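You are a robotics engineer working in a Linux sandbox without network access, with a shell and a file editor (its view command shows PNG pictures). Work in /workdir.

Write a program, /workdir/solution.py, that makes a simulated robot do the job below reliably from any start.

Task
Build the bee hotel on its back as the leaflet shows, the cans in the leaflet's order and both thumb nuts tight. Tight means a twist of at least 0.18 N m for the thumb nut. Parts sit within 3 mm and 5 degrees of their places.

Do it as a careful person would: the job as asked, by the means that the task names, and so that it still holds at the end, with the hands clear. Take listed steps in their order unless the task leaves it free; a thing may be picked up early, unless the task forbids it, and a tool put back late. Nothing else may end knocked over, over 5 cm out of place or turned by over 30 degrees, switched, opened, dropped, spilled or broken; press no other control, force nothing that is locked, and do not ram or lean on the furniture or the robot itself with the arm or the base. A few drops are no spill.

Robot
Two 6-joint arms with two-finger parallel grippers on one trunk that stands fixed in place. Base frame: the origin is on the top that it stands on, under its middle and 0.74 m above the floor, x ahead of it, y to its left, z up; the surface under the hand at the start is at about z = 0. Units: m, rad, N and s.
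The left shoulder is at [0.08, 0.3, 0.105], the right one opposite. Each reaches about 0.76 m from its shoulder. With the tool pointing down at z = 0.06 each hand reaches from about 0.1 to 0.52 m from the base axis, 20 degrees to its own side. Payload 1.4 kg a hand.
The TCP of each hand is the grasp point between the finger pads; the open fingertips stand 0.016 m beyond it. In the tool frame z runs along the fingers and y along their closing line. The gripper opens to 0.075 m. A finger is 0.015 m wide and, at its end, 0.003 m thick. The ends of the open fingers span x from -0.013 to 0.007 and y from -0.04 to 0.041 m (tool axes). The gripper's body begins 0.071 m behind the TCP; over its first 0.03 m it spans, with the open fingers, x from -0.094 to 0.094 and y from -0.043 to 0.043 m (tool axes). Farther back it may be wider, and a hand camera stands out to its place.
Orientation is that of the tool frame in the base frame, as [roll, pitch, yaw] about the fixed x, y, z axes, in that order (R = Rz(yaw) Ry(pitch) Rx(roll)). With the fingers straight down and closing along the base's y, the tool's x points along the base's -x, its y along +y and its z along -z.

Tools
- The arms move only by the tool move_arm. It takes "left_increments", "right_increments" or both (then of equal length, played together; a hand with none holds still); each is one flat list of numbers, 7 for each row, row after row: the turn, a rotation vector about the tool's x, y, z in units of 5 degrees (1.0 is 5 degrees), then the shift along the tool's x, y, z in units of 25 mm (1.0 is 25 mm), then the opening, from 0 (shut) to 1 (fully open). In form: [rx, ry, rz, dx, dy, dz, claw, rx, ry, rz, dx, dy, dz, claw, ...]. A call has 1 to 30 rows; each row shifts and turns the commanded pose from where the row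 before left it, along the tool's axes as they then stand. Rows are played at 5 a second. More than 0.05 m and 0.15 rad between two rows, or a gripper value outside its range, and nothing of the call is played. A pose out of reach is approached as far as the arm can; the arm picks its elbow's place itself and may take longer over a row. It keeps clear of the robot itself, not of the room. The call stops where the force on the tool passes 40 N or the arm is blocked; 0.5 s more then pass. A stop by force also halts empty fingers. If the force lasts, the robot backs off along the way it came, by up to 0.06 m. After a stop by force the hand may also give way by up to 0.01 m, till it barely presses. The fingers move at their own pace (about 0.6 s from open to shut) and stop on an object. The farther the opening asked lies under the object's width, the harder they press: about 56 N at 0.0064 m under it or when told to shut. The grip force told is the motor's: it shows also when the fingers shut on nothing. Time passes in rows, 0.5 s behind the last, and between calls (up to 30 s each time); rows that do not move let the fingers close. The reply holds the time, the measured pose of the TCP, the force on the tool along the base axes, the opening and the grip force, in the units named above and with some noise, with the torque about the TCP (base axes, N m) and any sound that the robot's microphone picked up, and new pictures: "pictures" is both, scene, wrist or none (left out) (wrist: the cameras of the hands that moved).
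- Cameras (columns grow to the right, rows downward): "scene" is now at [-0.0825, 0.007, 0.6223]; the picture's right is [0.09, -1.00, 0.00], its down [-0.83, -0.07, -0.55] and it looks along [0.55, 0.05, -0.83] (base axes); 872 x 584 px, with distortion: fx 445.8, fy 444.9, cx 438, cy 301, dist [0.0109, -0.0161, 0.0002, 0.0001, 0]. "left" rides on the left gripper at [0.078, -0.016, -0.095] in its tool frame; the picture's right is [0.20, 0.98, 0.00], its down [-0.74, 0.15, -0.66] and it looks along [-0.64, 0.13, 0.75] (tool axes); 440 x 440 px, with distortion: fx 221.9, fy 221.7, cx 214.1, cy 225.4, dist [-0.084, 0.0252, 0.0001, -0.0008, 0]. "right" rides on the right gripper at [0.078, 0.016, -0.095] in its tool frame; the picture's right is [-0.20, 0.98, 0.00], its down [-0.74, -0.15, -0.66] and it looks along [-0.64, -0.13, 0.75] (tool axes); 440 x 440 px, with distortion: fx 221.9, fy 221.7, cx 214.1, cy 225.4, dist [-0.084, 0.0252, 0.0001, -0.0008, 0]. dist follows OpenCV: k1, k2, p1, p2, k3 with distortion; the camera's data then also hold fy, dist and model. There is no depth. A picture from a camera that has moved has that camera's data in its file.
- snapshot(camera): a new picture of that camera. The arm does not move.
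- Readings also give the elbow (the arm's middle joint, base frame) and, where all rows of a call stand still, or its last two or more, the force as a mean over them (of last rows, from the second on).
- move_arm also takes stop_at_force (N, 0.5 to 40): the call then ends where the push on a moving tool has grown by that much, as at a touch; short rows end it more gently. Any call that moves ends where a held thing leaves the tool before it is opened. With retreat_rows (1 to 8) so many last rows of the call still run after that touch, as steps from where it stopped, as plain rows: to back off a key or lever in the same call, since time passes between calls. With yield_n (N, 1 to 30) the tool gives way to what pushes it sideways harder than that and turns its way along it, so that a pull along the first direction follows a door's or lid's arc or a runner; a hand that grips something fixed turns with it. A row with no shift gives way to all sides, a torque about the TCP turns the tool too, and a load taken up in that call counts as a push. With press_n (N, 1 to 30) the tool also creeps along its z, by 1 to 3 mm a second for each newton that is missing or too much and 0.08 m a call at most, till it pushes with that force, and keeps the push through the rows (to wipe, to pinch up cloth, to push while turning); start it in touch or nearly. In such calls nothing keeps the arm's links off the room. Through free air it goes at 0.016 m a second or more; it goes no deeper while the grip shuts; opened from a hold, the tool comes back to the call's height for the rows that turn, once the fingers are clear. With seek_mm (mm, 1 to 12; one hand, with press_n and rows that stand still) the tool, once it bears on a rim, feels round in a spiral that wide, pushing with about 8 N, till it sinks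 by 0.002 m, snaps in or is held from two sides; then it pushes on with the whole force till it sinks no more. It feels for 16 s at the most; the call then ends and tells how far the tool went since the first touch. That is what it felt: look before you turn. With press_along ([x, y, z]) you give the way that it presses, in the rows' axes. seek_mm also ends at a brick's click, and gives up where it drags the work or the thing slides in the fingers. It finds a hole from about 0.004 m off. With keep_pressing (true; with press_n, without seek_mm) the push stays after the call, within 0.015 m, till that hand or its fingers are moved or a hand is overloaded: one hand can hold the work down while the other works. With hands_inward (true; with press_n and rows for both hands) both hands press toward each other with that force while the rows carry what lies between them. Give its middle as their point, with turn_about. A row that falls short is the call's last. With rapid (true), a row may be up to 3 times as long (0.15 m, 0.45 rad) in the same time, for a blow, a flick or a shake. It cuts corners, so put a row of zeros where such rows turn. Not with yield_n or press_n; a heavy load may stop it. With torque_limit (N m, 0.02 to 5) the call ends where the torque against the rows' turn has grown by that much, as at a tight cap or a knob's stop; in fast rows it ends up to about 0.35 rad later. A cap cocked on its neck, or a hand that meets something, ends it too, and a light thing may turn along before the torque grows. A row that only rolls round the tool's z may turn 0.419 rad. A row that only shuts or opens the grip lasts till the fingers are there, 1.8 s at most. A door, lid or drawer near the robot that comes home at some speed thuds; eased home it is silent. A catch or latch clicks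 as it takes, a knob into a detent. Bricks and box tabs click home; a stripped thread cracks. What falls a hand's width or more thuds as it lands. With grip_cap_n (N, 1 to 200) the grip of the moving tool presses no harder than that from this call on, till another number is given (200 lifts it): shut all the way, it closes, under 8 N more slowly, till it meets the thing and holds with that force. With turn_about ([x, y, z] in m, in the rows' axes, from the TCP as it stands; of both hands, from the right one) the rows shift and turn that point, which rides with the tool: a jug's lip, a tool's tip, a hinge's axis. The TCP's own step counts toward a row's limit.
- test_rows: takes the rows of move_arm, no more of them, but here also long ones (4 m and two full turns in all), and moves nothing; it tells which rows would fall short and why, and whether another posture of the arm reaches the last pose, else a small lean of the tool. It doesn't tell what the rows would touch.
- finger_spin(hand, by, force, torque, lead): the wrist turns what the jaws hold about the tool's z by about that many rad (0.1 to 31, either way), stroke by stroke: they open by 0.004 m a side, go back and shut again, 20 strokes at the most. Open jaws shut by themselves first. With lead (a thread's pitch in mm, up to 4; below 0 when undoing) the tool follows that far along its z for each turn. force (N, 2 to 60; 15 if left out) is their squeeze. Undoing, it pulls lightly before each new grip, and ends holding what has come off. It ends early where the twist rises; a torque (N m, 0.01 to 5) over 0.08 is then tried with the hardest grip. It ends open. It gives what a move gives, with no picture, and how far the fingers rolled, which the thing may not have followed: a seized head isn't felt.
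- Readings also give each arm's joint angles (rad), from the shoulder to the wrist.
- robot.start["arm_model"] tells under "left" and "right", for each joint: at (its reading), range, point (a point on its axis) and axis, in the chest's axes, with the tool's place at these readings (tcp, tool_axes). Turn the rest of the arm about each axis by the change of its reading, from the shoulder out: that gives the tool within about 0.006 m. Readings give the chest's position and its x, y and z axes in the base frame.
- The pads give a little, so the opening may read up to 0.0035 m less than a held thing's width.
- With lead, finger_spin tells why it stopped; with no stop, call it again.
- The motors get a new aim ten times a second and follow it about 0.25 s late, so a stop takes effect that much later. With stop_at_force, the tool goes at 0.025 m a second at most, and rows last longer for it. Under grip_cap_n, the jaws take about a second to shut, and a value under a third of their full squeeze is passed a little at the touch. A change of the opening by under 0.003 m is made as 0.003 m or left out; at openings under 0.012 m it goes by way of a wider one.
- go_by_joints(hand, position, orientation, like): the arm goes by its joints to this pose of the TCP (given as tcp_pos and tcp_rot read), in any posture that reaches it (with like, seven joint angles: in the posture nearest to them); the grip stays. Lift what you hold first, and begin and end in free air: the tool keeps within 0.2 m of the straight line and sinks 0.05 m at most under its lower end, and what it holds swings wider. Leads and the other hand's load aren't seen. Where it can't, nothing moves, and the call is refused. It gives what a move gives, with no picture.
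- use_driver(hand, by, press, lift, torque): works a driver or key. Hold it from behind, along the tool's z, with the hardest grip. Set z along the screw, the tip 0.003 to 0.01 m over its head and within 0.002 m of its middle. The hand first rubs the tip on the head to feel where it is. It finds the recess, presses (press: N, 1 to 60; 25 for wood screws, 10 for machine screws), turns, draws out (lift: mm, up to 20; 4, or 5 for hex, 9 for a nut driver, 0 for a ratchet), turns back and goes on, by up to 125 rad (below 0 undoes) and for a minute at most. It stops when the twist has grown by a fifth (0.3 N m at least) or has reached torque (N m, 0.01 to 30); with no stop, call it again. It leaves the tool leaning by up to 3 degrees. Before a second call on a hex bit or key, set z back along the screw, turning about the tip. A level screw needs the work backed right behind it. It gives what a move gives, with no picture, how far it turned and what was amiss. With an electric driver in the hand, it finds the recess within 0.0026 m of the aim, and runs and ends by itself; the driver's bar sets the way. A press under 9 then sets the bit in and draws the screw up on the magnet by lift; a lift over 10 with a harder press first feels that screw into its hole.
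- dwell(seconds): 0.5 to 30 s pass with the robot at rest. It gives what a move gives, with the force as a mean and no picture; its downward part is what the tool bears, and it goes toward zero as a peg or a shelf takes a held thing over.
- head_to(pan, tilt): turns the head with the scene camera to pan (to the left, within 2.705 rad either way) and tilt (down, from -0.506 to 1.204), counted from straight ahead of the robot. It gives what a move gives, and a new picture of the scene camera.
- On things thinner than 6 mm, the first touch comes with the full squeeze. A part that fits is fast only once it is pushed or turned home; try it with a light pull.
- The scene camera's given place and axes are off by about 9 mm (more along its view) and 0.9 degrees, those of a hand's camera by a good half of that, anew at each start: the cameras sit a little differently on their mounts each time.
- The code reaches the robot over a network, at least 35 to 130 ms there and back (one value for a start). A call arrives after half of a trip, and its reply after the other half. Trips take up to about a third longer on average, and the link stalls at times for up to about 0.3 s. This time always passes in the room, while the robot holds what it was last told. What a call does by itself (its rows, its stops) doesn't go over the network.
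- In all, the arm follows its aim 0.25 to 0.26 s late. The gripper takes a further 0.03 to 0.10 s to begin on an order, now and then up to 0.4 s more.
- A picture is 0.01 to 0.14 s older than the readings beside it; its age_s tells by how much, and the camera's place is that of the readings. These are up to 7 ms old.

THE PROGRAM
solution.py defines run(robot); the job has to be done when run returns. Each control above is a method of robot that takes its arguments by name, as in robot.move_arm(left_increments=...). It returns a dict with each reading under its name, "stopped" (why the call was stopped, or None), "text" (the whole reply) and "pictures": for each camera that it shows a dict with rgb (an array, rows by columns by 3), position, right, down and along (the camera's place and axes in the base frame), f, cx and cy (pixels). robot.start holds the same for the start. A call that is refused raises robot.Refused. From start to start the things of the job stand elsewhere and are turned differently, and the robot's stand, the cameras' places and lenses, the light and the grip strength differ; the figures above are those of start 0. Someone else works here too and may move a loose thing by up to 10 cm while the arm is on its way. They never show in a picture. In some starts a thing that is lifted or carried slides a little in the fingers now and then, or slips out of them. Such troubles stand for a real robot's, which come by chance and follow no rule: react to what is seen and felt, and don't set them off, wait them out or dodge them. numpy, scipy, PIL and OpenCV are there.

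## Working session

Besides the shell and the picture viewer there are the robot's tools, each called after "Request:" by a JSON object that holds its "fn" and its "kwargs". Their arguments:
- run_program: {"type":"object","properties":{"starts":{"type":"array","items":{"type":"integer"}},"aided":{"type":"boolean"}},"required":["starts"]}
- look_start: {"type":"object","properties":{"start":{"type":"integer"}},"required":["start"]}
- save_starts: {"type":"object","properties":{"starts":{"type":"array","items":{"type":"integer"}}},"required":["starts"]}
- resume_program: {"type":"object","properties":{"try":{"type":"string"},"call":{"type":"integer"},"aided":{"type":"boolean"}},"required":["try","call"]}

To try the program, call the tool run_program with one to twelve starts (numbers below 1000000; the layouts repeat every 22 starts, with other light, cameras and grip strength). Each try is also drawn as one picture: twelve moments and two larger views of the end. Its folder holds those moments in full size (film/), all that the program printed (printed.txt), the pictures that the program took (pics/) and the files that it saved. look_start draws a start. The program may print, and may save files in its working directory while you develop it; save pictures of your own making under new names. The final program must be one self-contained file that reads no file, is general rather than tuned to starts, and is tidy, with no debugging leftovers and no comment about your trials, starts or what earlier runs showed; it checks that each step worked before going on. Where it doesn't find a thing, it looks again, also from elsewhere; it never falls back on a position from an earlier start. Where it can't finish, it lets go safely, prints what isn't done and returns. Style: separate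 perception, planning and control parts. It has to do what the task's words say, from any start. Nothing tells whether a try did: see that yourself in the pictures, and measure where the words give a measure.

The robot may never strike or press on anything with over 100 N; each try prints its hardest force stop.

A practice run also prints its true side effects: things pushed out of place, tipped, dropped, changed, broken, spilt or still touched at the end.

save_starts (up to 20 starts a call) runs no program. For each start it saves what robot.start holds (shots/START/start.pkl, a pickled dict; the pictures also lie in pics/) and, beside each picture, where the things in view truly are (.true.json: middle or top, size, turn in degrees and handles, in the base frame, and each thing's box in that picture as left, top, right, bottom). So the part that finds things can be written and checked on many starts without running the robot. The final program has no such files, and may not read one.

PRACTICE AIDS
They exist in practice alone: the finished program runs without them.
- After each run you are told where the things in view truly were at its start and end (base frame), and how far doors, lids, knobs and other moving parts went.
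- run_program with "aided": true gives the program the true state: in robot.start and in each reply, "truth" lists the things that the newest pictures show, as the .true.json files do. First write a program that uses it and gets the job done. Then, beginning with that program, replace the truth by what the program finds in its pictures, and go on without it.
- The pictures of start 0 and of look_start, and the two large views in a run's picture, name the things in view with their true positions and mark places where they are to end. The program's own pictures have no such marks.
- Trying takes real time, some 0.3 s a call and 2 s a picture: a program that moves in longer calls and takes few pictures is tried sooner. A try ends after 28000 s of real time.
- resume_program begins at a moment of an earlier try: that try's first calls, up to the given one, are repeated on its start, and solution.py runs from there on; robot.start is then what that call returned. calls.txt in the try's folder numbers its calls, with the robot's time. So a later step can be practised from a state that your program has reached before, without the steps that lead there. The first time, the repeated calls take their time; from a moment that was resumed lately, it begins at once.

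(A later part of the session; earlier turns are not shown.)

```bash
cd /workdir && cat src/a_geometry.py src/b_shape.py src/b_things.py
```

```text
import functools
import itertools
import math
from dataclasses import dataclass, replace

import cv2
import numpy as np
from scipy import ndimage
from scipy.optimize import linear_sum_assignment
from scipy.spatial import ConvexHull
from scipy.spatial.transform import Rotation

# ======================================================================================
# Geometry. Lengths are in mm and angles in rad; a pose is a 4 x 4 matrix, and a twist
# is a small change of a pose in its own axes: three turns, then three shifts.
# ======================================================================================

DEG = math.pi / 180
UP = np.array([0.0, 0.0, 1.0])


def turn(vector):
    return cv2.Rodrigues(np.asarray(vector, float))[0]


def turn_vector(matrix):
    return Rotation.from_matrix(matrix).as_rotvec()


def pose_of(rotation=None, place=(0, 0, 0)):
    pose = np.eye(4)
    if rotation is not None:
        pose[:3, :3] = rotation
    pose[:3, 3] = place
    return pose


def level_pose(x, y, z=0.0, yaw=0.0):
    return pose_of(turn([0, 0, yaw]), (x, y, z))


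def level_poses(places):
    """Upright poses on the table for any stack of (x, y, yaw)."""
    x, y, yaw = np.moveaxis(np.asarray(places, float), -1, 0)
    poses = np.tile(np.eye(4), x.shape + (1, 1))
    poses[..., 0, 0], poses[..., 0, 1], poses[..., 0, 3] = np.cos(yaw), -np.sin(yaw), x
    poses[..., 1, 0], poses[..., 1, 1], poses[..., 1, 3] = np.sin(yaw), np.cos(yaw), y
    return poses


def inverse(pose):
    return pose_of(pose[:3, :3].T, -pose[:3, :3].T @ pose[:3, 3])


def apply(pose, points):
    return np.asarray(points, float) @ pose[:3, :3].T + pose[:3, 3]


def shifted(pose, shift):
    return pose_of(pose[:3, :3], pose[:3, 3] + shift)


def twisted(pose, twist):
    return pose @ pose_of(turn(twist[:3]), twist[3:])


def twist_between(start, end):
    step = inverse(start) @ end
    return np.r_[turn_vector(step[:3, :3]), step[:3, 3]]


def skew(v):
    return np.array([[0, -v[2], v[1]], [v[2], 0, -v[0]], [-v[1], v[0], 0]])


def adjoint(pose):
    """Carries a twist from a child's axes to its parent's; pose is the child in the parent."""
    rotation = pose[:3, :3]
    return np.block([[rotation, np.zeros((3, 3))], [skew(pose[:3, 3]) @ rotation, rotation]])


def unit(vectors):
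    return vectors / np.maximum(np.linalg.norm(vectors, axis=-1, keepdims=True), 1e-12)


def wrap(angle, period=2 * math.pi):
    return (angle + period / 2) % period - period / 2


def yaw_of(pose):
    return math.atan2(pose[1, 0], pose[0, 0])


def lean_of(pose):
    return math.acos(min(1.0, max(-1.0, pose[2, 2])))


def circle(radius, count, centre=(0, 0)):
    angles = np.arange(count) * 2 * math.pi / count
    return np.c_[np.cos(angles), np.sin(angles)] * radius + centre


def rectangle(x0, x1, y0, y1):
    return np.array([(x0, y0), (x1, y0), (x1, y1), (x0, y1)], float)


def grid(x0, x1, y0, y1, pitch):
    return np.stack(np.meshgrid(np.arange(x0, x1 + 1e-6, pitch), np.arange(y0, y1 + 1e-6, pitch)), -1)


def at_height(outline, z):
    outline = np.asarray(outline, float).reshape(-1, 2)
    return np.c_[outline, np.full(len(outline), float(z))]


class Solid:
    """A convex body, given by its corners."""

    def __init__(self, corners):
        self.corners = np.asarray(corners, float)
        self.planes = np.unique(ConvexHull(self.corners).equations.round(5), axis=0)
        self.centre = (self.corners.min(0) + self.corners.max(0)) / 2
        self.radius = np.linalg.norm(self.corners - self.centre, axis=1).max()

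    @classmethod
    def prism(cls, outline, bottom, top):
        return cls(np.vstack([at_height(outline, bottom), at_height(outline, top)]))

    def distance(self, points):
        """A lower bound of the distance to each point; below zero inside."""
        return (points @ self.planes[:, :3].T + self.planes[:, 3]).max(-1)

    def hides(self, eye, points, margin):
        """Whether the body, grown by margin, lies between the eye and each point."""
        gap = self.planes[:, :3] @ eye + self.planes[:, 3] - margin
        rate = (points - eye) @ self.planes[:, :3].T
        reach = -gap / np.where(np.abs(rate) < 1e-9, 1e-9, rate)
        enter = np.where(rate < 0, reach, 0).max(1)
        leave = np.where(rate >= 0, reach, 1).min(1)
        return np.maximum(enter, 0) < np.minimum(leave, 1)


class Shape:
    """The model of a thing: convex solids, and the edges and coloured spots that a camera sees on it."""

    def __init__(self):
        self.solids, self.rods, self.strokes = [], [], []
        self.spots, self.normals, self.paints = np.zeros((0, 3)), np.zeros((0, 3)), np.zeros(0, str)

    def add_spots(self, points, normals, paint):
        points = np.reshape(points, (-1, 3))
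        self.spots = np.vstack([self.spots, points])
        self.normals = np.vstack([self.normals, np.broadcast_to(normals, points.shape)])
        self.paints = np.r_[self.paints, [paint] * len(points)]

    def keep_spots(self, keep):
        self.spots, self.normals, self.paints = self.spots[keep], self.normals[keep], self.paints[keep]

    def add_line(self, start, end, weight=1.0):
        start, end = np.asarray(start, float), np.asarray(end, float)
        count = max(2, min(20, int(np.linalg.norm(end - start) / 4)))
        points = start + np.outer((np.arange(count) + 1) / (count + 1), end - start)
        self.strokes.append((points, np.tile(unit(end - start), (count, 1)), weight, 0))

    def add_path(self, corners, z, weight=1.0):
        corners = at_height(corners, z)
        for start, end in zip(corners, corners[1:]):
            self.add_line(start, end, weight)

    def add_ring(self, centre, radius, z, weight=1.0, dark=0):
        """dark is 1 for a hole seen from above and -1 for one seen from below."""
        spokes = circle(1, 12 if radius < 4.5 else 20 if radius < 15 else 36)
        tangents = at_height(spokes @ [[0, 1], [-1, 0]], 0)
        self.strokes.append((at_height(spokes * radius + centre, z), tangents, weight, dark))

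    def add_hole(self, centre, radius, z, paint="hole"):
        self.add_ring(centre, radius, z, dark=1)
        self.keep_spots(np.linalg.norm(self.spots - (*centre, z), axis=1) > radius + 1.5)
        self.add_spots(at_height(circle(radius * 0.35, 3, centre), z), UP, paint)

    def add_slab(self, outline, bottom, top, paint, pitch=20):
        """A prism with coloured spots, but without edges. The outline runs anticlockwise."""
        outline = np.asarray(outline, float)
        self.solids.append(Solid.prism(outline, bottom, top))
        centre = outline.mean(0)
        for start, end in zip(outline, np.roll(outline, -1, 0)):
            count = max(1, int(np.linalg.norm(end - start) / pitch))
            along = start + np.outer((np.arange(count) + 0.5) / count, end - start)
            outward = unit(end - start) @ [[0, -1], [1, 0]]
            self.add_spots(at_height(along - outward * min(4, (start - centre) @ outward), top), UP, paint)
            for share in (0.3, 0.75):
                self.add_spots(at_height(along, bottom + (top - bottom) * share), (*outward, 0), paint)

    def add_walls(self, outline, bottom, top, foot_weight=0.3):
        """The edges of a prism."""
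        self.add_path([*outline, outline[0]], top)
        self.add_path([*outline, outline[0]], bottom, foot_weight)
        for x, y in outline:
            self.add_line((x, y, bottom), (x, y, top))

    def add_box(self, depth, length, height, paint, foot=0.0, foot_weight=0.3, pitch=20):
        outline = rectangle(-depth / 2, depth / 2, -length / 2, length / 2)
        self.add_slab(outline, 0, height, paint, pitch)
        self.add_walls(outline, foot, height, foot_weight)

    def add_rod(self, radius, bottom, top, paint, end_paint=None, centre=(0, 0), end_weights=(0.6, 1.0)):
        self.solids.append(Solid.prism(circle(radius, 16, centre), bottom, top))
        self.rods.append((np.asarray(centre, float), radius, bottom, top))
        for z, weight in zip((bottom, top), end_weights):
            if weight:
                self.add_ring(centre, radius, z, weight)
        if paint:
            for share in np.linspace(0.15, 0.85, 3) if top - bottom > 20 else [0.5]:
                self.add_spots(at_height(circle(radius, 12, centre), bottom + (top - bottom) * share),
                               at_height(circle(1, 12), 0), paint)
            self.add_spots(at_height(circle(radius * 0.78, 10, centre), top), UP, end_paint or paint)

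    def with_contents(self, contents):
        """This shape together with others, given as (shape, pose in it), for searching."""
        whole = Shape()
        for shape, pose in [(self, np.eye(4)), *contents]:
            whole.solids += [Solid(apply(pose, solid.corners)) for solid in shape.solids]
            whole.rods += [(apply(pose, (*centre, 0))[:2], radius, bottom + pose[2, 3], top + pose[2, 3])
                           for centre, radius, bottom, top in shape.rods]
            whole.strokes += [(apply(pose, points), tangents @ pose[:3, :3].T, weight, dark)
                              for points, tangents, weight, dark in shape.strokes]
            whole.spots = np.vstack([whole.spots, apply(pose, shape.spots)])
            whole.normals = np.vstack([whole.normals, shape.normals @ pose[:3, :3].T])
            whole.paints = np.r_[whole.paints, shape.paints]
        return whole

    def main_paint(self):
        paints, amounts = np.unique(self.paints, return_counts=True)
        return paints[amounts.argmax()]

    def corners(self):
        return np.vstack([solid.corners for solid in self.solids])

    def edges(self, eye):
        """Points, tangents, weights, dark sides and stroke numbers of all edges, seen from eye."""
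        strokes = list(self.strokes)
        for centre, radius, bottom, top in self.rods:
            away = eye[:2] - centre
            half = math.acos(min(1.0, radius / max(np.linalg.norm(away), 1e-6)))
            count = max(3, int((top - bottom) / 4))
            heights = bottom + (top - bottom) * (np.arange(count) + 1) / (count + 1)
            for angle in math.atan2(away[1], away[0]) + np.array([-half, half]):
                rim = centre + radius * np.array([math.cos(angle), math.sin(angle)])
                strokes.append((np.c_[np.tile(rim, (count, 1)), heights], np.tile(UP, (count, 1)), 1.0, 0))
        sizes = [len(stroke[0]) for stroke in strokes]
        return (np.vstack([stroke[0] for stroke in strokes]), np.vstack([stroke[1] for stroke in strokes]),
                np.repeat([stroke[2] for stroke in strokes], sizes),
                np.repeat([stroke[3] for stroke in strokes], sizes), np.repeat(np.arange(len(strokes)), sizes))


# ======================================================================================
# The kit. A thing's origin is the middle of its foot; the frame's x points to the gable.
# ======================================================================================

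FLOOR, WALL, SHELF, STUD_TOP = 10.0, 56.0, 42.7, 76.8       # heights in the frame
SLOTS = (-54.8, 11.2)
CORK_HOLES = ((33.9, 53.9), (33.9, -53.9))
LOG_HOLE = (45.8, 0.0)
STUDS = ((87.3, 45.0), (87.3, -45.0))
CAN_SPOTS = ((-86.8, 55.8), (-86.8, 0.0), (-86.8, -55.8))   # left to right, as the leaflet draws them
BLOCK_HOLES = [(x * 13.45, y * 21.0) for x in (1, -1) for y in (3, 1, -1, -3)]
RACK_HOLES = [(x * 21.0, y * 22.0, 6.0) for x in (1, -1) for y in (3, 1, -1, -3)]
STAND_SLOTS = [(-26.0, 0.0, 8.0), (26.0, 0.0, 8.0)]
ROOF_THICKNESS = 14.0
BLOCK_SPOT, BLOCK_HOLE_DEPTH = (-21.8, 0.0), 40.0
CAN_COLOURS = ("red", "yellow", "blue")


def frame_shape():
    shape = Shape()
    outer = np.array([(-126.5, -97), (58.2, -97), (126, 0), (58.2, 97), (-126.5, 97)])
    inner = np.array([(-114.8, -84.8), (51.7, -84.8), (111.5, 0), (51.7, 84.8), (-114.8, 84.8)])
    for i in range(5):
        shape.add_slab([outer[i - 1], outer[i], inner[i], inner[i - 1]], 0, WALL, "cedar", 45)
    shape.add_slab(inner, 0, FLOOR, "cedar", 45)
    shape.add_slab(rectangle(16.5, 74, -70.3, 70.3), 0, SHELF, "cedar", 45)
    shape.add_walls(outer, 1.5, WALL)
    shape.add_path(inner[1:4], WALL)
    shape.add_path(inner[[4, 0]], WALL)
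    shape.add_line((74, -45, SHELF), (74, 45, SHELF))
    for side in (-1, 1):
        cheeks = [slot + half for slot in SLOTS for half in (-4.35, 4.35)]
        notches = zip(np.repeat(cheeks, 2), side * np.array([84.8, 89.8, 89.8, 84.8] * 2))
        shape.add_path([(-114.8, side * 84.8), *notches, (51.7, side * 84.8)], WALL)
        for x in cheeks:
            shape.add_line((x, side * 84.8, FLOOR), (x, side * 84.8, WALL), 0.5)
        shape.add_line((16.5, side * 70.3, SHELF), (55, side * 70.3, SHELF))
    for centre, radius in zip((*CORK_HOLES, LOG_HOLE), (10.95, 10.95, 23.65)):
        shape.add_ring(centre, radius, SHELF)
    for stud in STUDS:
        shape.add_rod(3.05, WALL, STUD_TOP, None, centre=stud, end_weights=(0, 1))
    return shape


def box_shape(depth, length, height, paint, **options):
    shape = Shape()
    shape.add_box(depth, length, height, paint, **options)
    return shape


def block_shape():
    shape = box_shape(56.2, 168, 62, "pine", foot=1.5)
    for hole in BLOCK_HOLES:
        shape.add_hole(hole, 8.47, 62)
    return shape


def cane_shape():
    shape = Shape()
    shape.add_rod(7.88, 1.2, 72, "bamboo", end_weights=(1, 0))
    shape.add_ring((0, 0), 7.4, 71.6)
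    shape.add_ring((0, 0), 4.85, 72, 0.25, dark=1)
    return shape


def can_shape(colour):
    shape = Shape()
    shape.add_rod(26.2, 1.5, 72, colour, "reeds", end_weights=(0.6, 0))
    shape.add_ring((0, 0), 25.0, 72, dark=1)
    return shape


def cork_shape():
    shape = Shape()
    shape.add_rod(10.35, 2, 45, "cork")
    shape.add_hole((0, 0), 2.5, 45)
    return shape


def log_shape():
    shape = Shape()
    shape.add_rod(22.8, 3.5, 54, "bark", "pine")
    shape.add_hole((0, 0), 2.8, 54)
    return shape


def roof_shape():
    shape = Shape()
    outline = np.array([(52.1, 0), (-23.4, 107.8), (-55.2, 107.8), (20.3, 0), (-55.2, -107.8), (-23.4, -107.8)])
    shape.add_slab(outline[:4], 0, ROOF_THICKNESS, "green")
    shape.add_slab(outline[[3, 4, 5, 0]], 0, ROOF_THICKNESS, "green")
    shape.add_walls(outline, 0, ROOF_THICKNESS, 0.6)
    for _, y in STUDS:
        shape.add_hole((0, y), 3.3, ROOF_THICKNESS)
    return shape


def nut_shape():
    shape = Shape()
    shape.add_rod(12.95, 5.2, 14, "brass")
    shape.add_hole((0, 0), 3.0, 14)
    return shape


def on_leaflet(places):
    """Points of the leaning A3 sheet, given as (to the left of its middle, up from its foot)."""
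    places = np.asarray(places, float)
    return places[..., :1] * (0, 1, 0) + places[..., 1:] * (math.sin(30 * DEG), 0, math.cos(30 * DEG)) + 2 * UP


def leaflet_shape():
    shape, facing = Shape(), (-math.cos(30 * DEG), 0, math.sin(30 * DEG))
    sheet = on_leaflet(rectangle(-210, 210, 0, 298))
    shape.solids.append(Solid(np.vstack([sheet, sheet * (1, 1, 0) + (5, 0, 0)])))
    outlines = [rectangle(-210, 210, 0, 298)[[0, 1, 2, 3, 0]],
                [(134, 62), (139, 35), (139, 26), (87, 12), (66, 53)], [(-73, 53), (-73, 10), (-124, 10), (-124, 53)],
                [(-71, 58), (-99, 79), (-127, 58)]]
    steps = [(y, z) for y in (151, 50, -50, -151) for z in (219, 131)]
    outlines += [np.add(step, [(16, 21), (32, -10), (32, -20), (-14, -31), (-29, 1)]) for step in steps]
    for corners in map(on_leaflet, outlines):
        for start, end in zip(corners, corners[1:]):
            shape.add_line(start, end)
    for centre in [*steps, (102, 47), (-99, 40)]:
        shape.add_spots(on_leaflet(np.add(centre, [(-16, 8), (20, -15), (-8, -20), (2, 15)])), facing, "print")
        shape.add_spots(on_leaflet(np.add(centre, [(-42, 0), (41, 12), (25, -31), (-35, -22)])), facing, "paper")
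    shape.add_spots(on_leaflet([(y, 286) for y in range(-190, 40, 40)] + [(185, 30), (0, 30), (-185, 30)]), facing, "paper")
    shape.add_spots(on_leaflet([(118, 78), (90, 83), (69, 65), (-78, 61), (-99, 74), (-120, 61)]), facing, "green")
    return shape


@dataclass(eq=False)
class Kind:
    name: str
    shape: Shape
    period: float = 0.0         # the turn after which it looks the same; 0 for a round thing
    count: int = 1
    least: tuple = (0.5, 0.55)  # the colour score and the edge score at which it counts as found
    contents: tuple = ()        # (kind, place) of what stands in it at first
    width: float = 0.0          # between the fingers
    depth: float = 0.0          # how far the fingertips reach below its top
    mass: float = 0.0           # kg
    lead_in: float = 2.0        # how far off sideways it still finds its seat
    holds: tuple = ((0.0, 0.0, 0.0),)   # where to grip it: x, y and the heading along the fingers' faces

    @property
    def height(self):
        return self.shape.corners()[:, 2].max()

    @property
    def foot(self):
        """The corners of its foot; just the middle for a round thing."""
        corners = self.shape.corners()
        return corners[corners[:, 2] < 0.1] if self.period else np.zeros((1, 3))

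    def turns(self):
        """The turns about its axis that leave it the same."""
        return level_poses([(0, 0, yaw) for yaw in np.arange(0, 2 * math.pi - 1e-6, self.period or 15 * DEG)])


DIVIDER = Kind("divider", box_shape(8.1, 177.6, 45, "pine", foot=0.7), math.pi, 2, (0.4, 0.5),
               width=8.1, depth=11.5, mass=0.035, lead_in=1.0, holds=((0, 0, 90 * DEG),))
BLOCK = Kind("block", block_shape(), math.pi, 1, (0.5, 0.66), width=56.2, depth=14, mass=0.25, holds=((0, 0, 90 * DEG),))
CANE = Kind("cane", cane_shape(), 0, 8, width=15.7, depth=15, mass=0.008, lead_in=1.6)
CANS = {colour: Kind(f"{colour} can", can_shape(colour), 0, 1, (0.45, 0.58), width=52.4, depth=20, mass=0.06)
        for colour in CAN_COLOURS}
CORK = Kind("cork", cork_shape(), 0, 2, (0.65, 0.55), width=20.7, depth=11, mass=0.004)
LOG = Kind("log", log_shape(), 0, 1, (0.55, 0.6), width=45.6, depth=18, mass=0.05)
ROOF = Kind("roof", roof_shape(), 2 * math.pi, 1, (0.42, 0.6), width=26.0, depth=11.5, mass=0.05, lead_in=1.0,
            holds=tuple((36.2 - 0.7 * y, side * y, side * -55 * DEG + back)
                        for y in (24, 70) for side in (-1, 1) for back in (0, math.pi)))
NUT = Kind("thumb nut", nut_shape(), 0, 2, (0.6, 0.6), width=25.9, depth=10.5, mass=0.03, lead_in=1.0)
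FRAME = Kind("frame", frame_shape(), 2 * math.pi, 1, (0.5, 0.6))
LEAFLET = Kind("leaflet", leaflet_shape(), 2 * math.pi, 1, (0.4, 0.45))
RACK = Kind("rack", box_shape(80, 180, 26, "grey"), math.pi, 1, (0.45, 0.55), tuple((CANE, hole) for hole in RACK_HOLES))
STAND = Kind("stand", box_shape(90, 100, 22, "grey", pitch=12), math.pi, 1, (0.33, 0.48),
             tuple((DIVIDER, slot) for slot in STAND_SLOTS))
ON_THE_TABLE = (FRAME, LEAFLET, RACK, BLOCK, STAND, ROOF, *CANS.values(), LOG, NUT, CORK)


# ======================================================================================
# The robot's body. The gripper is given in the tool's axes, x towards its camera.
# ======================================================================================

HANDS = ("left", "right")
FINGERTIP = 16.0
FULL_OPENING = 75.0
FIXTURES = [Solid.prism(circle(56, 12), 0, 45), Solid.prism(circle(32, 12, (-10, 0)), 0, 400),
            *(Solid.prism(rectangle(24, 96, y - 102, y + 102), 0, 6) for y in (-300, 300)),
            *(Solid.prism(circle(50, 12, (60, y)), 0, 140) for y in (-300, 300))]


@functools.lru_cache(maxsize=None)
def gripper_solids(opening):
    """Two tips, two finger roots, the rail, the motor and the camera."""
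    def finger(side, sections):
        return Solid([(x, side * (opening / 2 + y), z) for z, back, thickness in sections
                      for x, y in ((7.5, 0), (7.5, thickness), (back, 0), (back, thickness / 2))])

    tips = [finger(side, [(FINGERTIP, -5, 2.8), (-13.5, -30, 7.6)]) for side in (-1, 1)]
    roots = [finger(side, [(-13.5, -30, 7.6), (-52, -64, 25), (-71, -70, 25)]) for side in (-1, 1)]
    return (*tips, *roots, Solid.prism(rectangle(-94, 5, -50, 50), -101, -69),
            Solid.prism(circle(36, 8, (-44, 0)), -200, -100),
            Solid([(x, y, z) for y in (-40, 40) for x, z in ((58, -75), (94, -85), (100, -118), (-10, -135), (-10, -100))]))


def finger_shape(hand, opening):
    """The edges by which a hand's camera sees its own fingers."""
    shape, near = Shape(), -1 if hand == "left" else 1
    for side, outer, inner in (
            (near, [(6.6, 2.8, 14), (6.7, 7.6, -13.4), (6.7, 25.2, -55.6), (6.4, 25.3, -63.8)], (-0.6, 2.5)),
            (-near, [(6.6, 3.0, 14), (7.1, 7.4, -13.7), (6.7, 23.1, -50.3), (5.3, 24.7, -63.3)], (-0.3, 2.5))):
        for path in (outer, [(-6.0, inner[0], 12), (-52.8, inner[1], -40)]):
            corners = (np.array(path) + (0, opening / 2, 0)) * (1, side, 1)
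            for start, end in zip(corners, corners[1:]):
                shape.add_line(start, end)
    return shape


def arm_solids(linkage):
    """Hulls round the links at their home pose, each with the number of the joint that carries it."""
    def hull(*balls):
        ball = np.vstack([at_height(circle(1, 8), 0), at_height(circle(0.65, 4), 0.9), at_height(circle(0.65, 4), -0.9)])
        return Solid(np.vstack([centre + radius * ball for centre, radius in balls]))

    foot, shoulder, elbow, knuckle, yaw, _ = linkage.pivots
    back = unit(np.cross(knuckle - elbow, linkage.axes[2]))
    return [(0, hull((foot - 35 * UP, 48), (foot, 48), (shoulder, 48))), (1, hull((shoulder, 40), (elbow, 44))),
            (2, hull((elbow, 52), (elbow + 60 * back + 0.25 * (knuckle - elbow), 52))),
            (2, hull((elbow + 60 * back + 0.25 * (knuckle - elbow), 44), (knuckle + 25 * back, 50))),
            (3, hull((knuckle, 44), (yaw, 38)))]
```

```bash
cd /workdir && cat src/c_linkage.py src/d_view.py src/e_search.py
```

```text
# ======================================================================================
# The arms' kinematics
# ======================================================================================

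JOINTS = [0, 1, 3, 4, 5, 6]     # the readings hold a seventh joint that this arm lacks


class Linkage:
    """One arm as the motors read it: a turning base, three joints in a plane, wrist yaw and roll."""

    def __init__(self, start, hand):
        model, chest = start["arm_model"][hand], np.array(start["chest position"]) * 1000
        self.home = np.array(model["at"])[JOINTS]
        self.low, self.high = np.array(model["range"])[JOINTS].T
        self.pivots = np.array(model["point"])[JOINTS] * 1000 + chest
        self.axes = unit(np.array(model["axis"], float)[JOINTS])
        self.skews = np.array([skew(axis) for axis in self.axes])
        self.tool = pose_of(Rotation.from_matrix(np.array(model["tool_axes"]).T).as_matrix(),
                            np.array(model["tcp"]) * 1000 + chest)
        self.base = self.pivots[0] * [1, 1, 0]
        wrist = self.pivots[5] + self.axes[5] * (self.axes[5] @ (self.pivots[4] - self.pivots[5]))
        self.wrist = apply(inverse(self.tool), wrist)
        outward = unit((wrist - self.base) * [1, 1, 0])
        shoulder, elbow, knuckle, wrist = ((point - self.base) @ (outward + 1j * UP)
                                           for point in (*self.pivots[1:4], wrist))
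        self.shoulder, self.upper, self.fore = shoulder, abs(elbow - shoulder), abs(knuckle - elbow)
        self.knuckle = (knuckle - wrist) * np.exp(-1j * np.angle(1j * self.tool[:3, 2] @ (outward + 1j * UP)))
        self.signs = np.sign([self.axes[0] @ UP, -1, -1, -1, self.axes[4] @ outward, self.axes[5] @ self.tool[:3, 2]])
        self.home_bends = self.bends(self.tool)[0]

    def frames(self, joints):
        """How far each of the six links is displaced from its home pose; joints may be stacked."""
        angles = (np.asarray(joints, float) - self.home)[..., None, None]
        rotations = np.eye(3) + np.sin(angles) * self.skews + (1 - np.cos(angles)) * (self.skews @ self.skews)
        frames = np.zeros(rotations.shape[:-2] + (4, 4))
        frames[..., :3, :3], frames[..., 3, 3] = rotations, 1
        frames[..., :3, 3] = self.pivots - (rotations @ self.pivots[..., None])[..., 0]
        for link in range(1, 6):
            frames[..., link, :, :] = frames[..., link - 1, :, :] @ frames[..., link, :, :]
        return frames

    def forward(self, joints):
        return self.frames(joints)[..., 5, :, :] @ self.tool

    def hinges(self, joints):
        """A point on each joint's axis, and that axis."""
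        frames = self.frames(joints)
        return ((frames[..., :3, :3] @ self.pivots[..., None])[..., 0] + frames[..., :3, 3],
                (frames[..., :3, :3] @ self.axes[..., None])[..., 0])

    def jacobian(self, joints):
        """The tool's twist for a turn of each joint."""
        tool, (pivots, axes) = self.forward(joints), self.hinges(joints)
        return np.hstack([axes @ tool[:3, :3], np.cross(axes, tool[:3, 3] - pivots) @ tool[:3, :3]]).T

    def bends(self, tools):
        """The six angles that put the tool at each pose, and whether the arm is long enough."""
        wrist = tools[..., :3, :3] @ self.wrist + tools[..., :3, 3] - self.base
        heading = np.arctan2(wrist[..., 1], wrist[..., 0])
        outward = unit(wrist * [1, 1, 0])
        plane, fingers = outward + 1j * UP, tools[..., :3, 2]
        pitch = np.angle(1j * (fingers * plane).sum(-1))
        yaw = np.arcsin(np.clip((fingers * np.cross(UP, outward)).sum(-1), -1, 1))
        ahead = np.cos(pitch)[..., None] * outward + np.sin(pitch)[..., None] * UP
        roll = np.arctan2((tools[..., :3, 1] * ahead).sum(-1), -(tools[..., :3, 0] * ahead).sum(-1))
        span = (wrist * plane).sum(-1) + self.knuckle * np.exp(1j * pitch) - self.shoulder
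        cosine = (self.upper ** 2 + np.abs(span) ** 2 - self.fore ** 2) / (2 * self.upper * np.abs(span))
        upper = np.angle(span) + np.arccos(np.clip(cosine, -1, 1))
        fore = np.angle(span - self.upper * np.exp(1j * upper))
        return np.stack([heading, upper, fore - upper, pitch - fore, yaw, roll], -1), np.abs(cosine) < 1

    def solve(self, tools):
        """Joints for each pose of the tool, and by how much they stay within their ranges."""
        bends, long_enough = self.bends(tools)
        joints = self.home + self.signs * (bends - self.home_bends)
        return joints, np.where(long_enough, np.minimum(joints - self.low, self.high - joints).min(-1), -1.0)


# ======================================================================================
# Perception: pictures
# ======================================================================================

# A paint's logarithmic green, red over green and blue over green, less the table's; then their deviations.
PAINTS = {
    "table": ((0.0, 0.0, 0.0), (0.45, 0.035, 0.05)),
    "cedar": ((-0.67, 0.24, -0.11), (0.4, 0.05, 0.07)),
    "pine": ((-0.27, 0.12, -0.14), (0.3, 0.045, 0.06)),
    "hole": ((-1.3, 0.12, -0.4), (0.45, 0.25, 0.4)),
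    "bamboo": ((-0.38, 0.04, -0.41), (0.35, 0.04, 0.1)),
    "grey": ((-0.62, -0.045, 0.135), (0.35, 0.045, 0.06)),
    "red": ((-1.15, 0.88, 0.0), (0.4, 0.22, 0.12)),
    "yellow": ((-0.15, 0.1, -1.05), (0.4, 0.08, 0.3)),
    "blue": ((-0.75, -0.4, 0.67), (0.4, 0.15, 0.18)),
    "reeds": ((-0.8, 0.08, -0.02), (0.4, 0.07, 0.09)),
    "cork": ((-0.35, 0.15, -0.12), (0.35, 0.045, 0.055)),
    "bark": ((-1.08, 0.065, 0.045), (0.3, 0.05, 0.07)),
    "green": ((-0.5, -0.62, -0.22), (0.4, 0.16, 0.1)),
    "brass": ((-0.4, 0.16, -0.77), (0.45, 0.07, 0.2)),
    "paper": ((0.2, -0.14, 0.24), (0.3, 0.05, 0.07)),
    "print": ((-0.5, 0.08, 0.0), (0.45, 0.15, 0.17)),
}


def sample(image, pixels):
    """Bilinear values of an image at pixels of any shape (..., 2)."""
    flat = np.asarray(pixels, np.float32).reshape(-1, 2)
    padded = np.zeros((-(-len(flat) // 512) * 512 or 512, 2), np.float32)
    padded[:len(flat)] = flat
    values = cv2.remap(image, padded.reshape(-1, 512, 2), None, cv2.INTER_LINEAR, borderMode=cv2.BORDER_REPLICATE)
    return values.reshape((-1,) + image.shape[2:])[:len(flat)].reshape(np.shape(pixels)[:-1] + image.shape[2:])


class View:
    """One picture with its lens, and the camera's pose as the robot reads it."""

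    def __init__(self, camera, picture):
        self.camera = camera
        self.rgb = np.asarray(picture["rgb"])[..., :3]
        self.image = self.rgb.astype(np.float32)
        self.size = np.array(self.rgb.shape[1::-1])
        self.focal = np.array([picture["f"], picture.get("fy", picture["f"])], float)
        self.centre = np.array([picture["cx"], picture["cy"]], float)
        self.lens = np.array(picture.get("dist", np.zeros(5)), float)
        axes = np.array([picture["right"], picture["down"], picture["along"]]).T
        self.read_pose = pose_of(Rotation.from_matrix(axes).as_matrix(), np.array(picture["position"]) * 1000)
        self.gradients, self.likenesses = {}, {}
        self.table_tint = None

    def project(self, points):
        """Pixels of points that are given in the camera's axes."""
        depth = np.maximum(points[..., 2], 1.0)
        x, y = np.clip(points[..., 0] / depth, -2, 2), np.clip(points[..., 1] / depth, -2, 2)
        k1, k2, p1, p2, k3 = self.lens
        r2 = x * x + y * y
        gain = 1 + r2 * (k1 + r2 * (k2 + r2 * k3))
        return np.stack([x * gain + 2 * p1 * x * y + p2 * (r2 + 2 * x * x),
                         y * gain + 2 * p2 * x * y + p1 * (r2 + 2 * y * y)], -1) * self.focal + self.centre

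    def rays(self, pixels):
        pixels = np.asarray(pixels, float)
        rays = np.concatenate([(pixels - self.centre) / self.focal, np.ones(pixels.shape[:-1] + (1,))], -1)
        for _ in range(8):
            rays[..., :2] += (pixels - self.project(rays)) / self.focal
        return rays

    def shows(self, points, pixels=None, border=3):
        pixels = self.project(points) if pixels is None else pixels
        ahead = points[..., 2] > np.maximum(10, 0.55 * np.linalg.norm(points[..., :2], axis=-1))
        return ahead & (pixels > border).all(-1) & (pixels < self.size - 1 - border).all(-1)

    def tints(self):
        return np.log(cv2.GaussianBlur(self.image, (0, 0), 0.7) + 6) @ np.float32([[0, 1, 0], [1, -1, -1], [0, 0, 1]])

    def likeness(self, paint):
        """For each pixel, from 0 to 1, how surely it shows this paint and not the table."""
        def kernel(name):
            mean, deviation = np.float32(PAINTS[name])
            return 1 / (1 + (((self.tints - self.table_tint - mean) / deviation) ** 2).sum(-1) / 6) ** 4

        if paint not in self.likenesses:
            own = kernel(paint)
            self.likenesses[paint] = own if paint == "table" else own / (own + self.likeness("table") + 0.04)
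        return self.likenesses[paint]

    def gradient(self, blur):
        """The colour gradients along columns and rows, relative to the local brightness."""
        if blur not in self.gradients:
            smooth = cv2.GaussianBlur(self.image, (0, 0), blur)
            level = cv2.GaussianBlur(self.image.mean(2), (0, 0), 5)[..., None] + 25
            self.gradients[blur] = [cv2.Sobel(smooth, -1, dx, 1 - dx, ksize=3, scale=(blur + 0.5) / 8) / level
                                    for dx in (1, 0)]
        return self.gradients[blur]

    def contrast(self, pixels, normals, dark, blur):
        """How strong an edge across each normal is; with dark set, only one that darkens that way."""
        along_u, along_v = (sample(image, pixels) for image in self.gradient(blur))
        across = along_u * normals[..., :1] + along_v * normals[..., 1:]
        mean = across.mean(-1, keepdims=True)
        strength = np.sqrt(mean[..., 0] ** 2 + 6 * ((across - mean) ** 2).mean(-1))
        return np.where(dark * mean[..., 0] > 0, 0, strength)


@dataclass
class Fit:
    pose: np.ndarray            # of the thing, in the camera's axes
    information: np.ndarray     # what the picture tells about that pose's twist
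    pull: np.ndarray            # how the picture draws on that twist, against the expectation
    score: float                # the share of the model's edges that the picture shows
    surprise: float             # the squared distance from the expected pose, in deviations
    count: int


class Outline:
    """The visible edge points of one thing in one view, for finding that thing's pose."""

    def __init__(self, view, shape, pose, blockers):
        """pose is the thing in the camera's axes; blockers are (solid, its pose there, margin)."""
        self.view = view
        points, tangents, weights, dark, strokes = shape.edges(inverse(pose)[:3, 3])
        keep = view.shows(apply(pose, points))
        own = [(solid, pose, -0.25) for solid in shape.solids]
        keep[keep] = in_sight(apply(pose, points[keep]), own + blockers)
        self.points, self.tangents, self.weights, self.dark, self.strokes = (
            values[keep] for values in (points, tangents, weights, dark, strokes))

    def project(self, pose):
        """Pixels and normals of the points, and how a twist of the thing moves each along its normal."""
        nudges = np.vstack([np.zeros(3), 0.01 * np.eye(3)])
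        pixels, *nudged = self.view.project(apply(pose, self.points + nudges[:, None]))
        slopes = (np.stack(nudged, -1) - pixels[..., None]) / 0.01
        along = unit(np.einsum("nij,nj->ni", slopes, self.tangents))
        normals = np.c_[along[:, 1], -along[:, 0]]
        pull = np.einsum("ni,nij->nj", normals, slopes)
        return pixels, normals, np.c_[np.cross(self.points, pull), pull]

    def match(self, pose, reach):
        """Each point's distance to the nearest good edge, the trust in that edge, and the slopes."""
        pixels, normals, slopes = self.project(pose)
        steps = np.arange(-math.ceil(2 * reach + 1), math.ceil(2 * reach + 1) + 0.1, 0.5)
        along = np.c_[-normals[:, 1], normals[:, 0]]
        spots = pixels[:, None] + steps[:, None] * normals[:, None]
        strength = sum(self.view.contrast(spots + side * along[:, None], normals[:, None], self.dark[:, None], 0.6)
                       for side in (-1, 0, 1)) / 3
        before, here, after = strength[:, :-2], strength[:, 1:-1], strength[:, 2:]
        peaks = (here >= before) & (here > after)
        merit = peaks * here / (here + 0.06) * np.exp(-0.5 * (steps[1:-1] / reach) ** 2)
        rows, best = np.arange(len(pixels)), merit.argmax(1)
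        before, here, after = before[rows, best], here[rows, best], after[rows, best]
        offsets = steps[1:-1][best] + 0.25 * (before - after) / np.minimum(before - 2 * here + after, -1e-9)
        trust = peaks[rows, best] * here ** 2 / (here ** 2 + 0.03 ** 2)
        return np.clip(offsets, steps[0], steps[-1]), trust, slopes

    def blur_of(self, pose, prior):
        """By how many pixels the edges may lie off."""
        slopes = self.project(pose)[2]
        return math.sqrt(np.percentile(((slopes @ prior) * slopes).sum(1), 80))

    def fit(self, start, expected, prior, reach):
        """Draws the model from start onto the picture's edges, beginning so many pixels off."""
        pose, stiffness = start, np.linalg.inv(prior)
        for reach in [wide for wide in (6, 4, 3, 2, 1.5) if wide <= reach] + [1.2, 1.0]:
            offsets, trust, slopes = self.match(pose, reach)
            pull, step = stiffness @ twist_between(pose, expected), np.zeros(6)
            for _ in range(3):
                weights = 4 * trust * self.weights / (1 + ((offsets - slopes @ step) / (0.45 * reach)) ** 2) ** 2
                information = slopes.T @ (weights[:, None] * slopes)
                step = np.linalg.solve(information + stiffness, slopes.T @ (weights * offsets) + pull)
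            pose = twisted(pose, step)
        hits = trust * np.exp(-0.5 * ((offsets - slopes @ step) / 0.6) ** 2)
        twist = twist_between(expected, pose)
        return Fit(pose, information, stiffness @ twist, np.average(hits, weights=self.weights),
                   twist @ stiffness @ twist, len(hits))

    def likely_poses(self, pose, prior, count):
        """The poses, among many drawn from the prior, at which most edges meet edges of the picture."""
        step = max(1, len(self.points) // 70)
        points, dark, normals = self.points[::step], self.dark[::step], self.project(pose)[1][::step]
        draws, root = np.random.default_rng(0).normal(size=(900, 6)), np.linalg.cholesky(prior)
        width = self.blur_of(pose, prior)
        for blur in (2.5, 1.5, 1.5):
            twists = draws @ root.T
            turned = Rotation.from_rotvec(twists[:, :3]).as_matrix() @ points.T
            pixels = self.view.project(apply(pose, turned.transpose(0, 2, 1) + twists[:, None, 3:]))
            contrast = self.view.contrast(pixels, normals, dark, blur)
            order = np.argsort(0.002 * (draws ** 2).sum(1) - (contrast / (contrast + 0.06)).mean(1))
            best = []
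            for index in order[:200]:
                if len(best) < 8 and all(np.abs(pixels[index] - pixels[other]).mean() > blur for other in best):
                    best.append(index)
            jitter = np.random.default_rng(1).normal(size=(60, 1, 6)) * min(1.0, 1.2 * blur / width)
            draws = np.vstack([draws[best], (draws[best] + jitter).reshape(-1, 6)])
        return [twisted(pose, twists[index]) for index in best[:count]]


def in_sight(points, blockers):
    """Which points, in a camera's axes, no blocker hides; blockers are (solid, its pose there, margin)."""
    clear, rays = np.ones(len(points), bool), unit(points)
    for solid, pose, margin in blockers:
        centre = pose[:3, :3] @ solid.centre + pose[:3, 3]
        near = clear & (centre @ centre - np.maximum(rays @ centre, 0) ** 2 < (solid.radius + 2 * abs(margin)) ** 2)
        if near.any():
            back = inverse(pose)
            clear[near] = ~solid.hides(back[:3, 3], apply(back, points[near]), margin)
    return clear


def best_fit(view, shape, expected, prior, blockers, least=12):
    """Fits a shape that is expected at a pose in the camera's axes; None if too little of it shows."""
    outline = Outline(view, shape, expected, blockers)
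    if len(outline.points) < least:
        return None
    blur = outline.blur_of(expected, prior)
    fit = outline.fit(expected, expected, prior, max(1.5, 2 * blur))
    if blur > 2:
        fits = [outline.fit(start, expected, prior, 3) for start in outline.likely_poses(expected, prior, 3)]
        fit = max([fit, *fits], key=lambda fit: fit.score - 0.003 * fit.surprise)
    if blur > 1:
        outline = Outline(view, shape, fit.pose, blockers)
        fit = outline.fit(fit.pose, expected, prior, 1.5) if len(outline.points) >= least else None
    return fit


# ======================================================================================
# Perception: searching a picture for a thing by its colours
# ======================================================================================

class Search:
    """Looks for things in one view, taken from a known pose, where blockers hide what is behind them."""

    UNSEEN = 0.3    # what a hidden spot counts

    def __init__(self, view, camera, blockers):
        self.view, self.eye, self.to_camera = view, camera[:3, 3], inverse(camera)
        self.depths = np.full(view.rgb.shape[:2], 1e5, np.float32)
        for solid, pose, margin in sorted(blockers, key=lambda blocker: -apply(blocker[1], blocker[0].centre)[2]):
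            corners = apply(pose, solid.corners + unit(solid.corners - solid.centre) * margin)
            if (corners[:, 2] > 5).all():
                outline = cv2.convexHull(view.project(corners).round().astype(np.int32))
                cv2.fillConvexPoly(self.depths, outline, float(corners[:, 2].mean()))

    def visible(self, points):
        """Pixels of points in the base frame, and whether each is in plain sight."""
        seen = apply(self.to_camera, points).astype(np.float32)
        pixels = self.view.project(seen)
        columns, rows = np.moveaxis(np.clip(pixels + 0.5, 0, self.view.size - 1).astype(int), -1, 0)
        return pixels, self.view.shows(seen, pixels) & (self.depths[rows, columns] > seen[..., 2] + 30)

    def table_tint(self):
        """The table's colour in this picture, if enough of it shows."""
        pixels, visible = self.visible(at_height(grid(100, 480, -400, 400, 10), 0))
        pixels = pixels[visible]
        tints = sample(self.view.tints, pixels[sample(self.view.image, pixels).max(-1) < 245])
        return np.median(tints, 0) if len(tints) > 60 else None

    def colour_scores(self, shape, poses, limit=150):
        """For each pose in the base frame: how well the spots have their paints, and the surroundings not."""
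        step = max(1, len(shape.spots) // limit)
        spots, normals, paints = shape.spots[::step], shape.normals[::step], shape.paints[::step]
        rotations = poses[:, :3, :3].transpose(0, 2, 1)
        points = spots @ rotations + poses[:, None, :3, 3]
        weights = np.clip(((normals @ rotations) * unit(self.eye - points)).sum(-1) - 0.15, 0, 0.5)
        pixels, visible = self.visible(points)
        logs, shares = 0, 1e-6
        for paint in set(paints):
            own = paints == paint
            values = np.where(visible[:, own], sample(self.view.likeness(paint), pixels[:, own]), self.UNSEEN)
            weight = weights[:, own].sum(1) + 1e-6
            logs += np.sqrt(weight) * np.log((values * weights[:, own]).sum(1) / weight + 0.03)
            shares += np.sqrt(weight)
        middle, bearings = pixels.mean(1, keepdims=True), circle(1, 8)
        halo = middle + (1.3 * ((pixels - middle) @ bearings.T).max(1) + 3)[..., None] * bearings
        return np.exp(logs / shares) * (1 - 0.6 * sample(self.view.likeness(shape.main_paint()), halo).mean(1))

    def candidates(self, shape, rest, yaws, area, count):
        """The likeliest poses of a shape that lies as rest does, within an area and a range of yaws."""
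        corners = apply(rest, shape.corners())
        radius, height = np.linalg.norm(corners[:, :2], axis=1).max(), corners[:, 2].mean()
        pitch = float(np.clip(radius / 7, 3.5, 14))
        yaw_pitch = 1.8 * pitch / radius if yaws[1] > yaws[0] else 0
        places = grid(*area, pitch)
        pixels, visible = self.visible(places @ np.eye(2, 3) + (*corners[:, :2].mean(0), height))
        density = sample(self.view.likeness(shape.main_paint()), pixels) * visible
        near, wide = (ndimage.uniform_filter(density, max(1, round(size * radius / pitch))) for size in (1, 3.5))
        order = np.argsort((0.7 * wide - near).ravel())[:600 if yaw_pitch else 3000]
        places = places.reshape(-1, 2)[order[near.ravel()[order] > 0.04]]
        trials = np.array([(*place, yaw) for place in places for yaw in np.arange(yaws[0], yaws[1] + 1e-6, yaw_pitch or 1)])
        nudges = np.array(list(itertools.product((-1, 0, 1), (-1, 0, 1), (-1, 0, 1) if yaw_pitch else (0,))))
        best = []
        for level in range(4 if len(trials) else 0):
            scores = np.concatenate([self.colour_scores(shape, level_poses(part) @ rest, 200 if level else 50)
                                     for part in np.array_split(trials, 1 + len(trials) // 2000)])
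            best = []
            for index in np.argsort(-scores)[:400]:
                if len(best) < 2 * count and all(
                        np.linalg.norm(trials[index, :2] - other[:2]) > min(0.8 * radius, 30) or
                        abs(wrap(trials[index, 2] - other[2], max(yaws[1] - yaws[0], 3))) > 0.5 for _, other in best):
                    best.append((scores[index], trials[index]))
            trials = np.vstack([trial + nudges * (pitch, pitch, yaw_pitch) * 0.7 / 1.8 ** level for _, trial in best])
        return [(score, level_poses(trial) @ rest) for score, trial in best[:count]]
```

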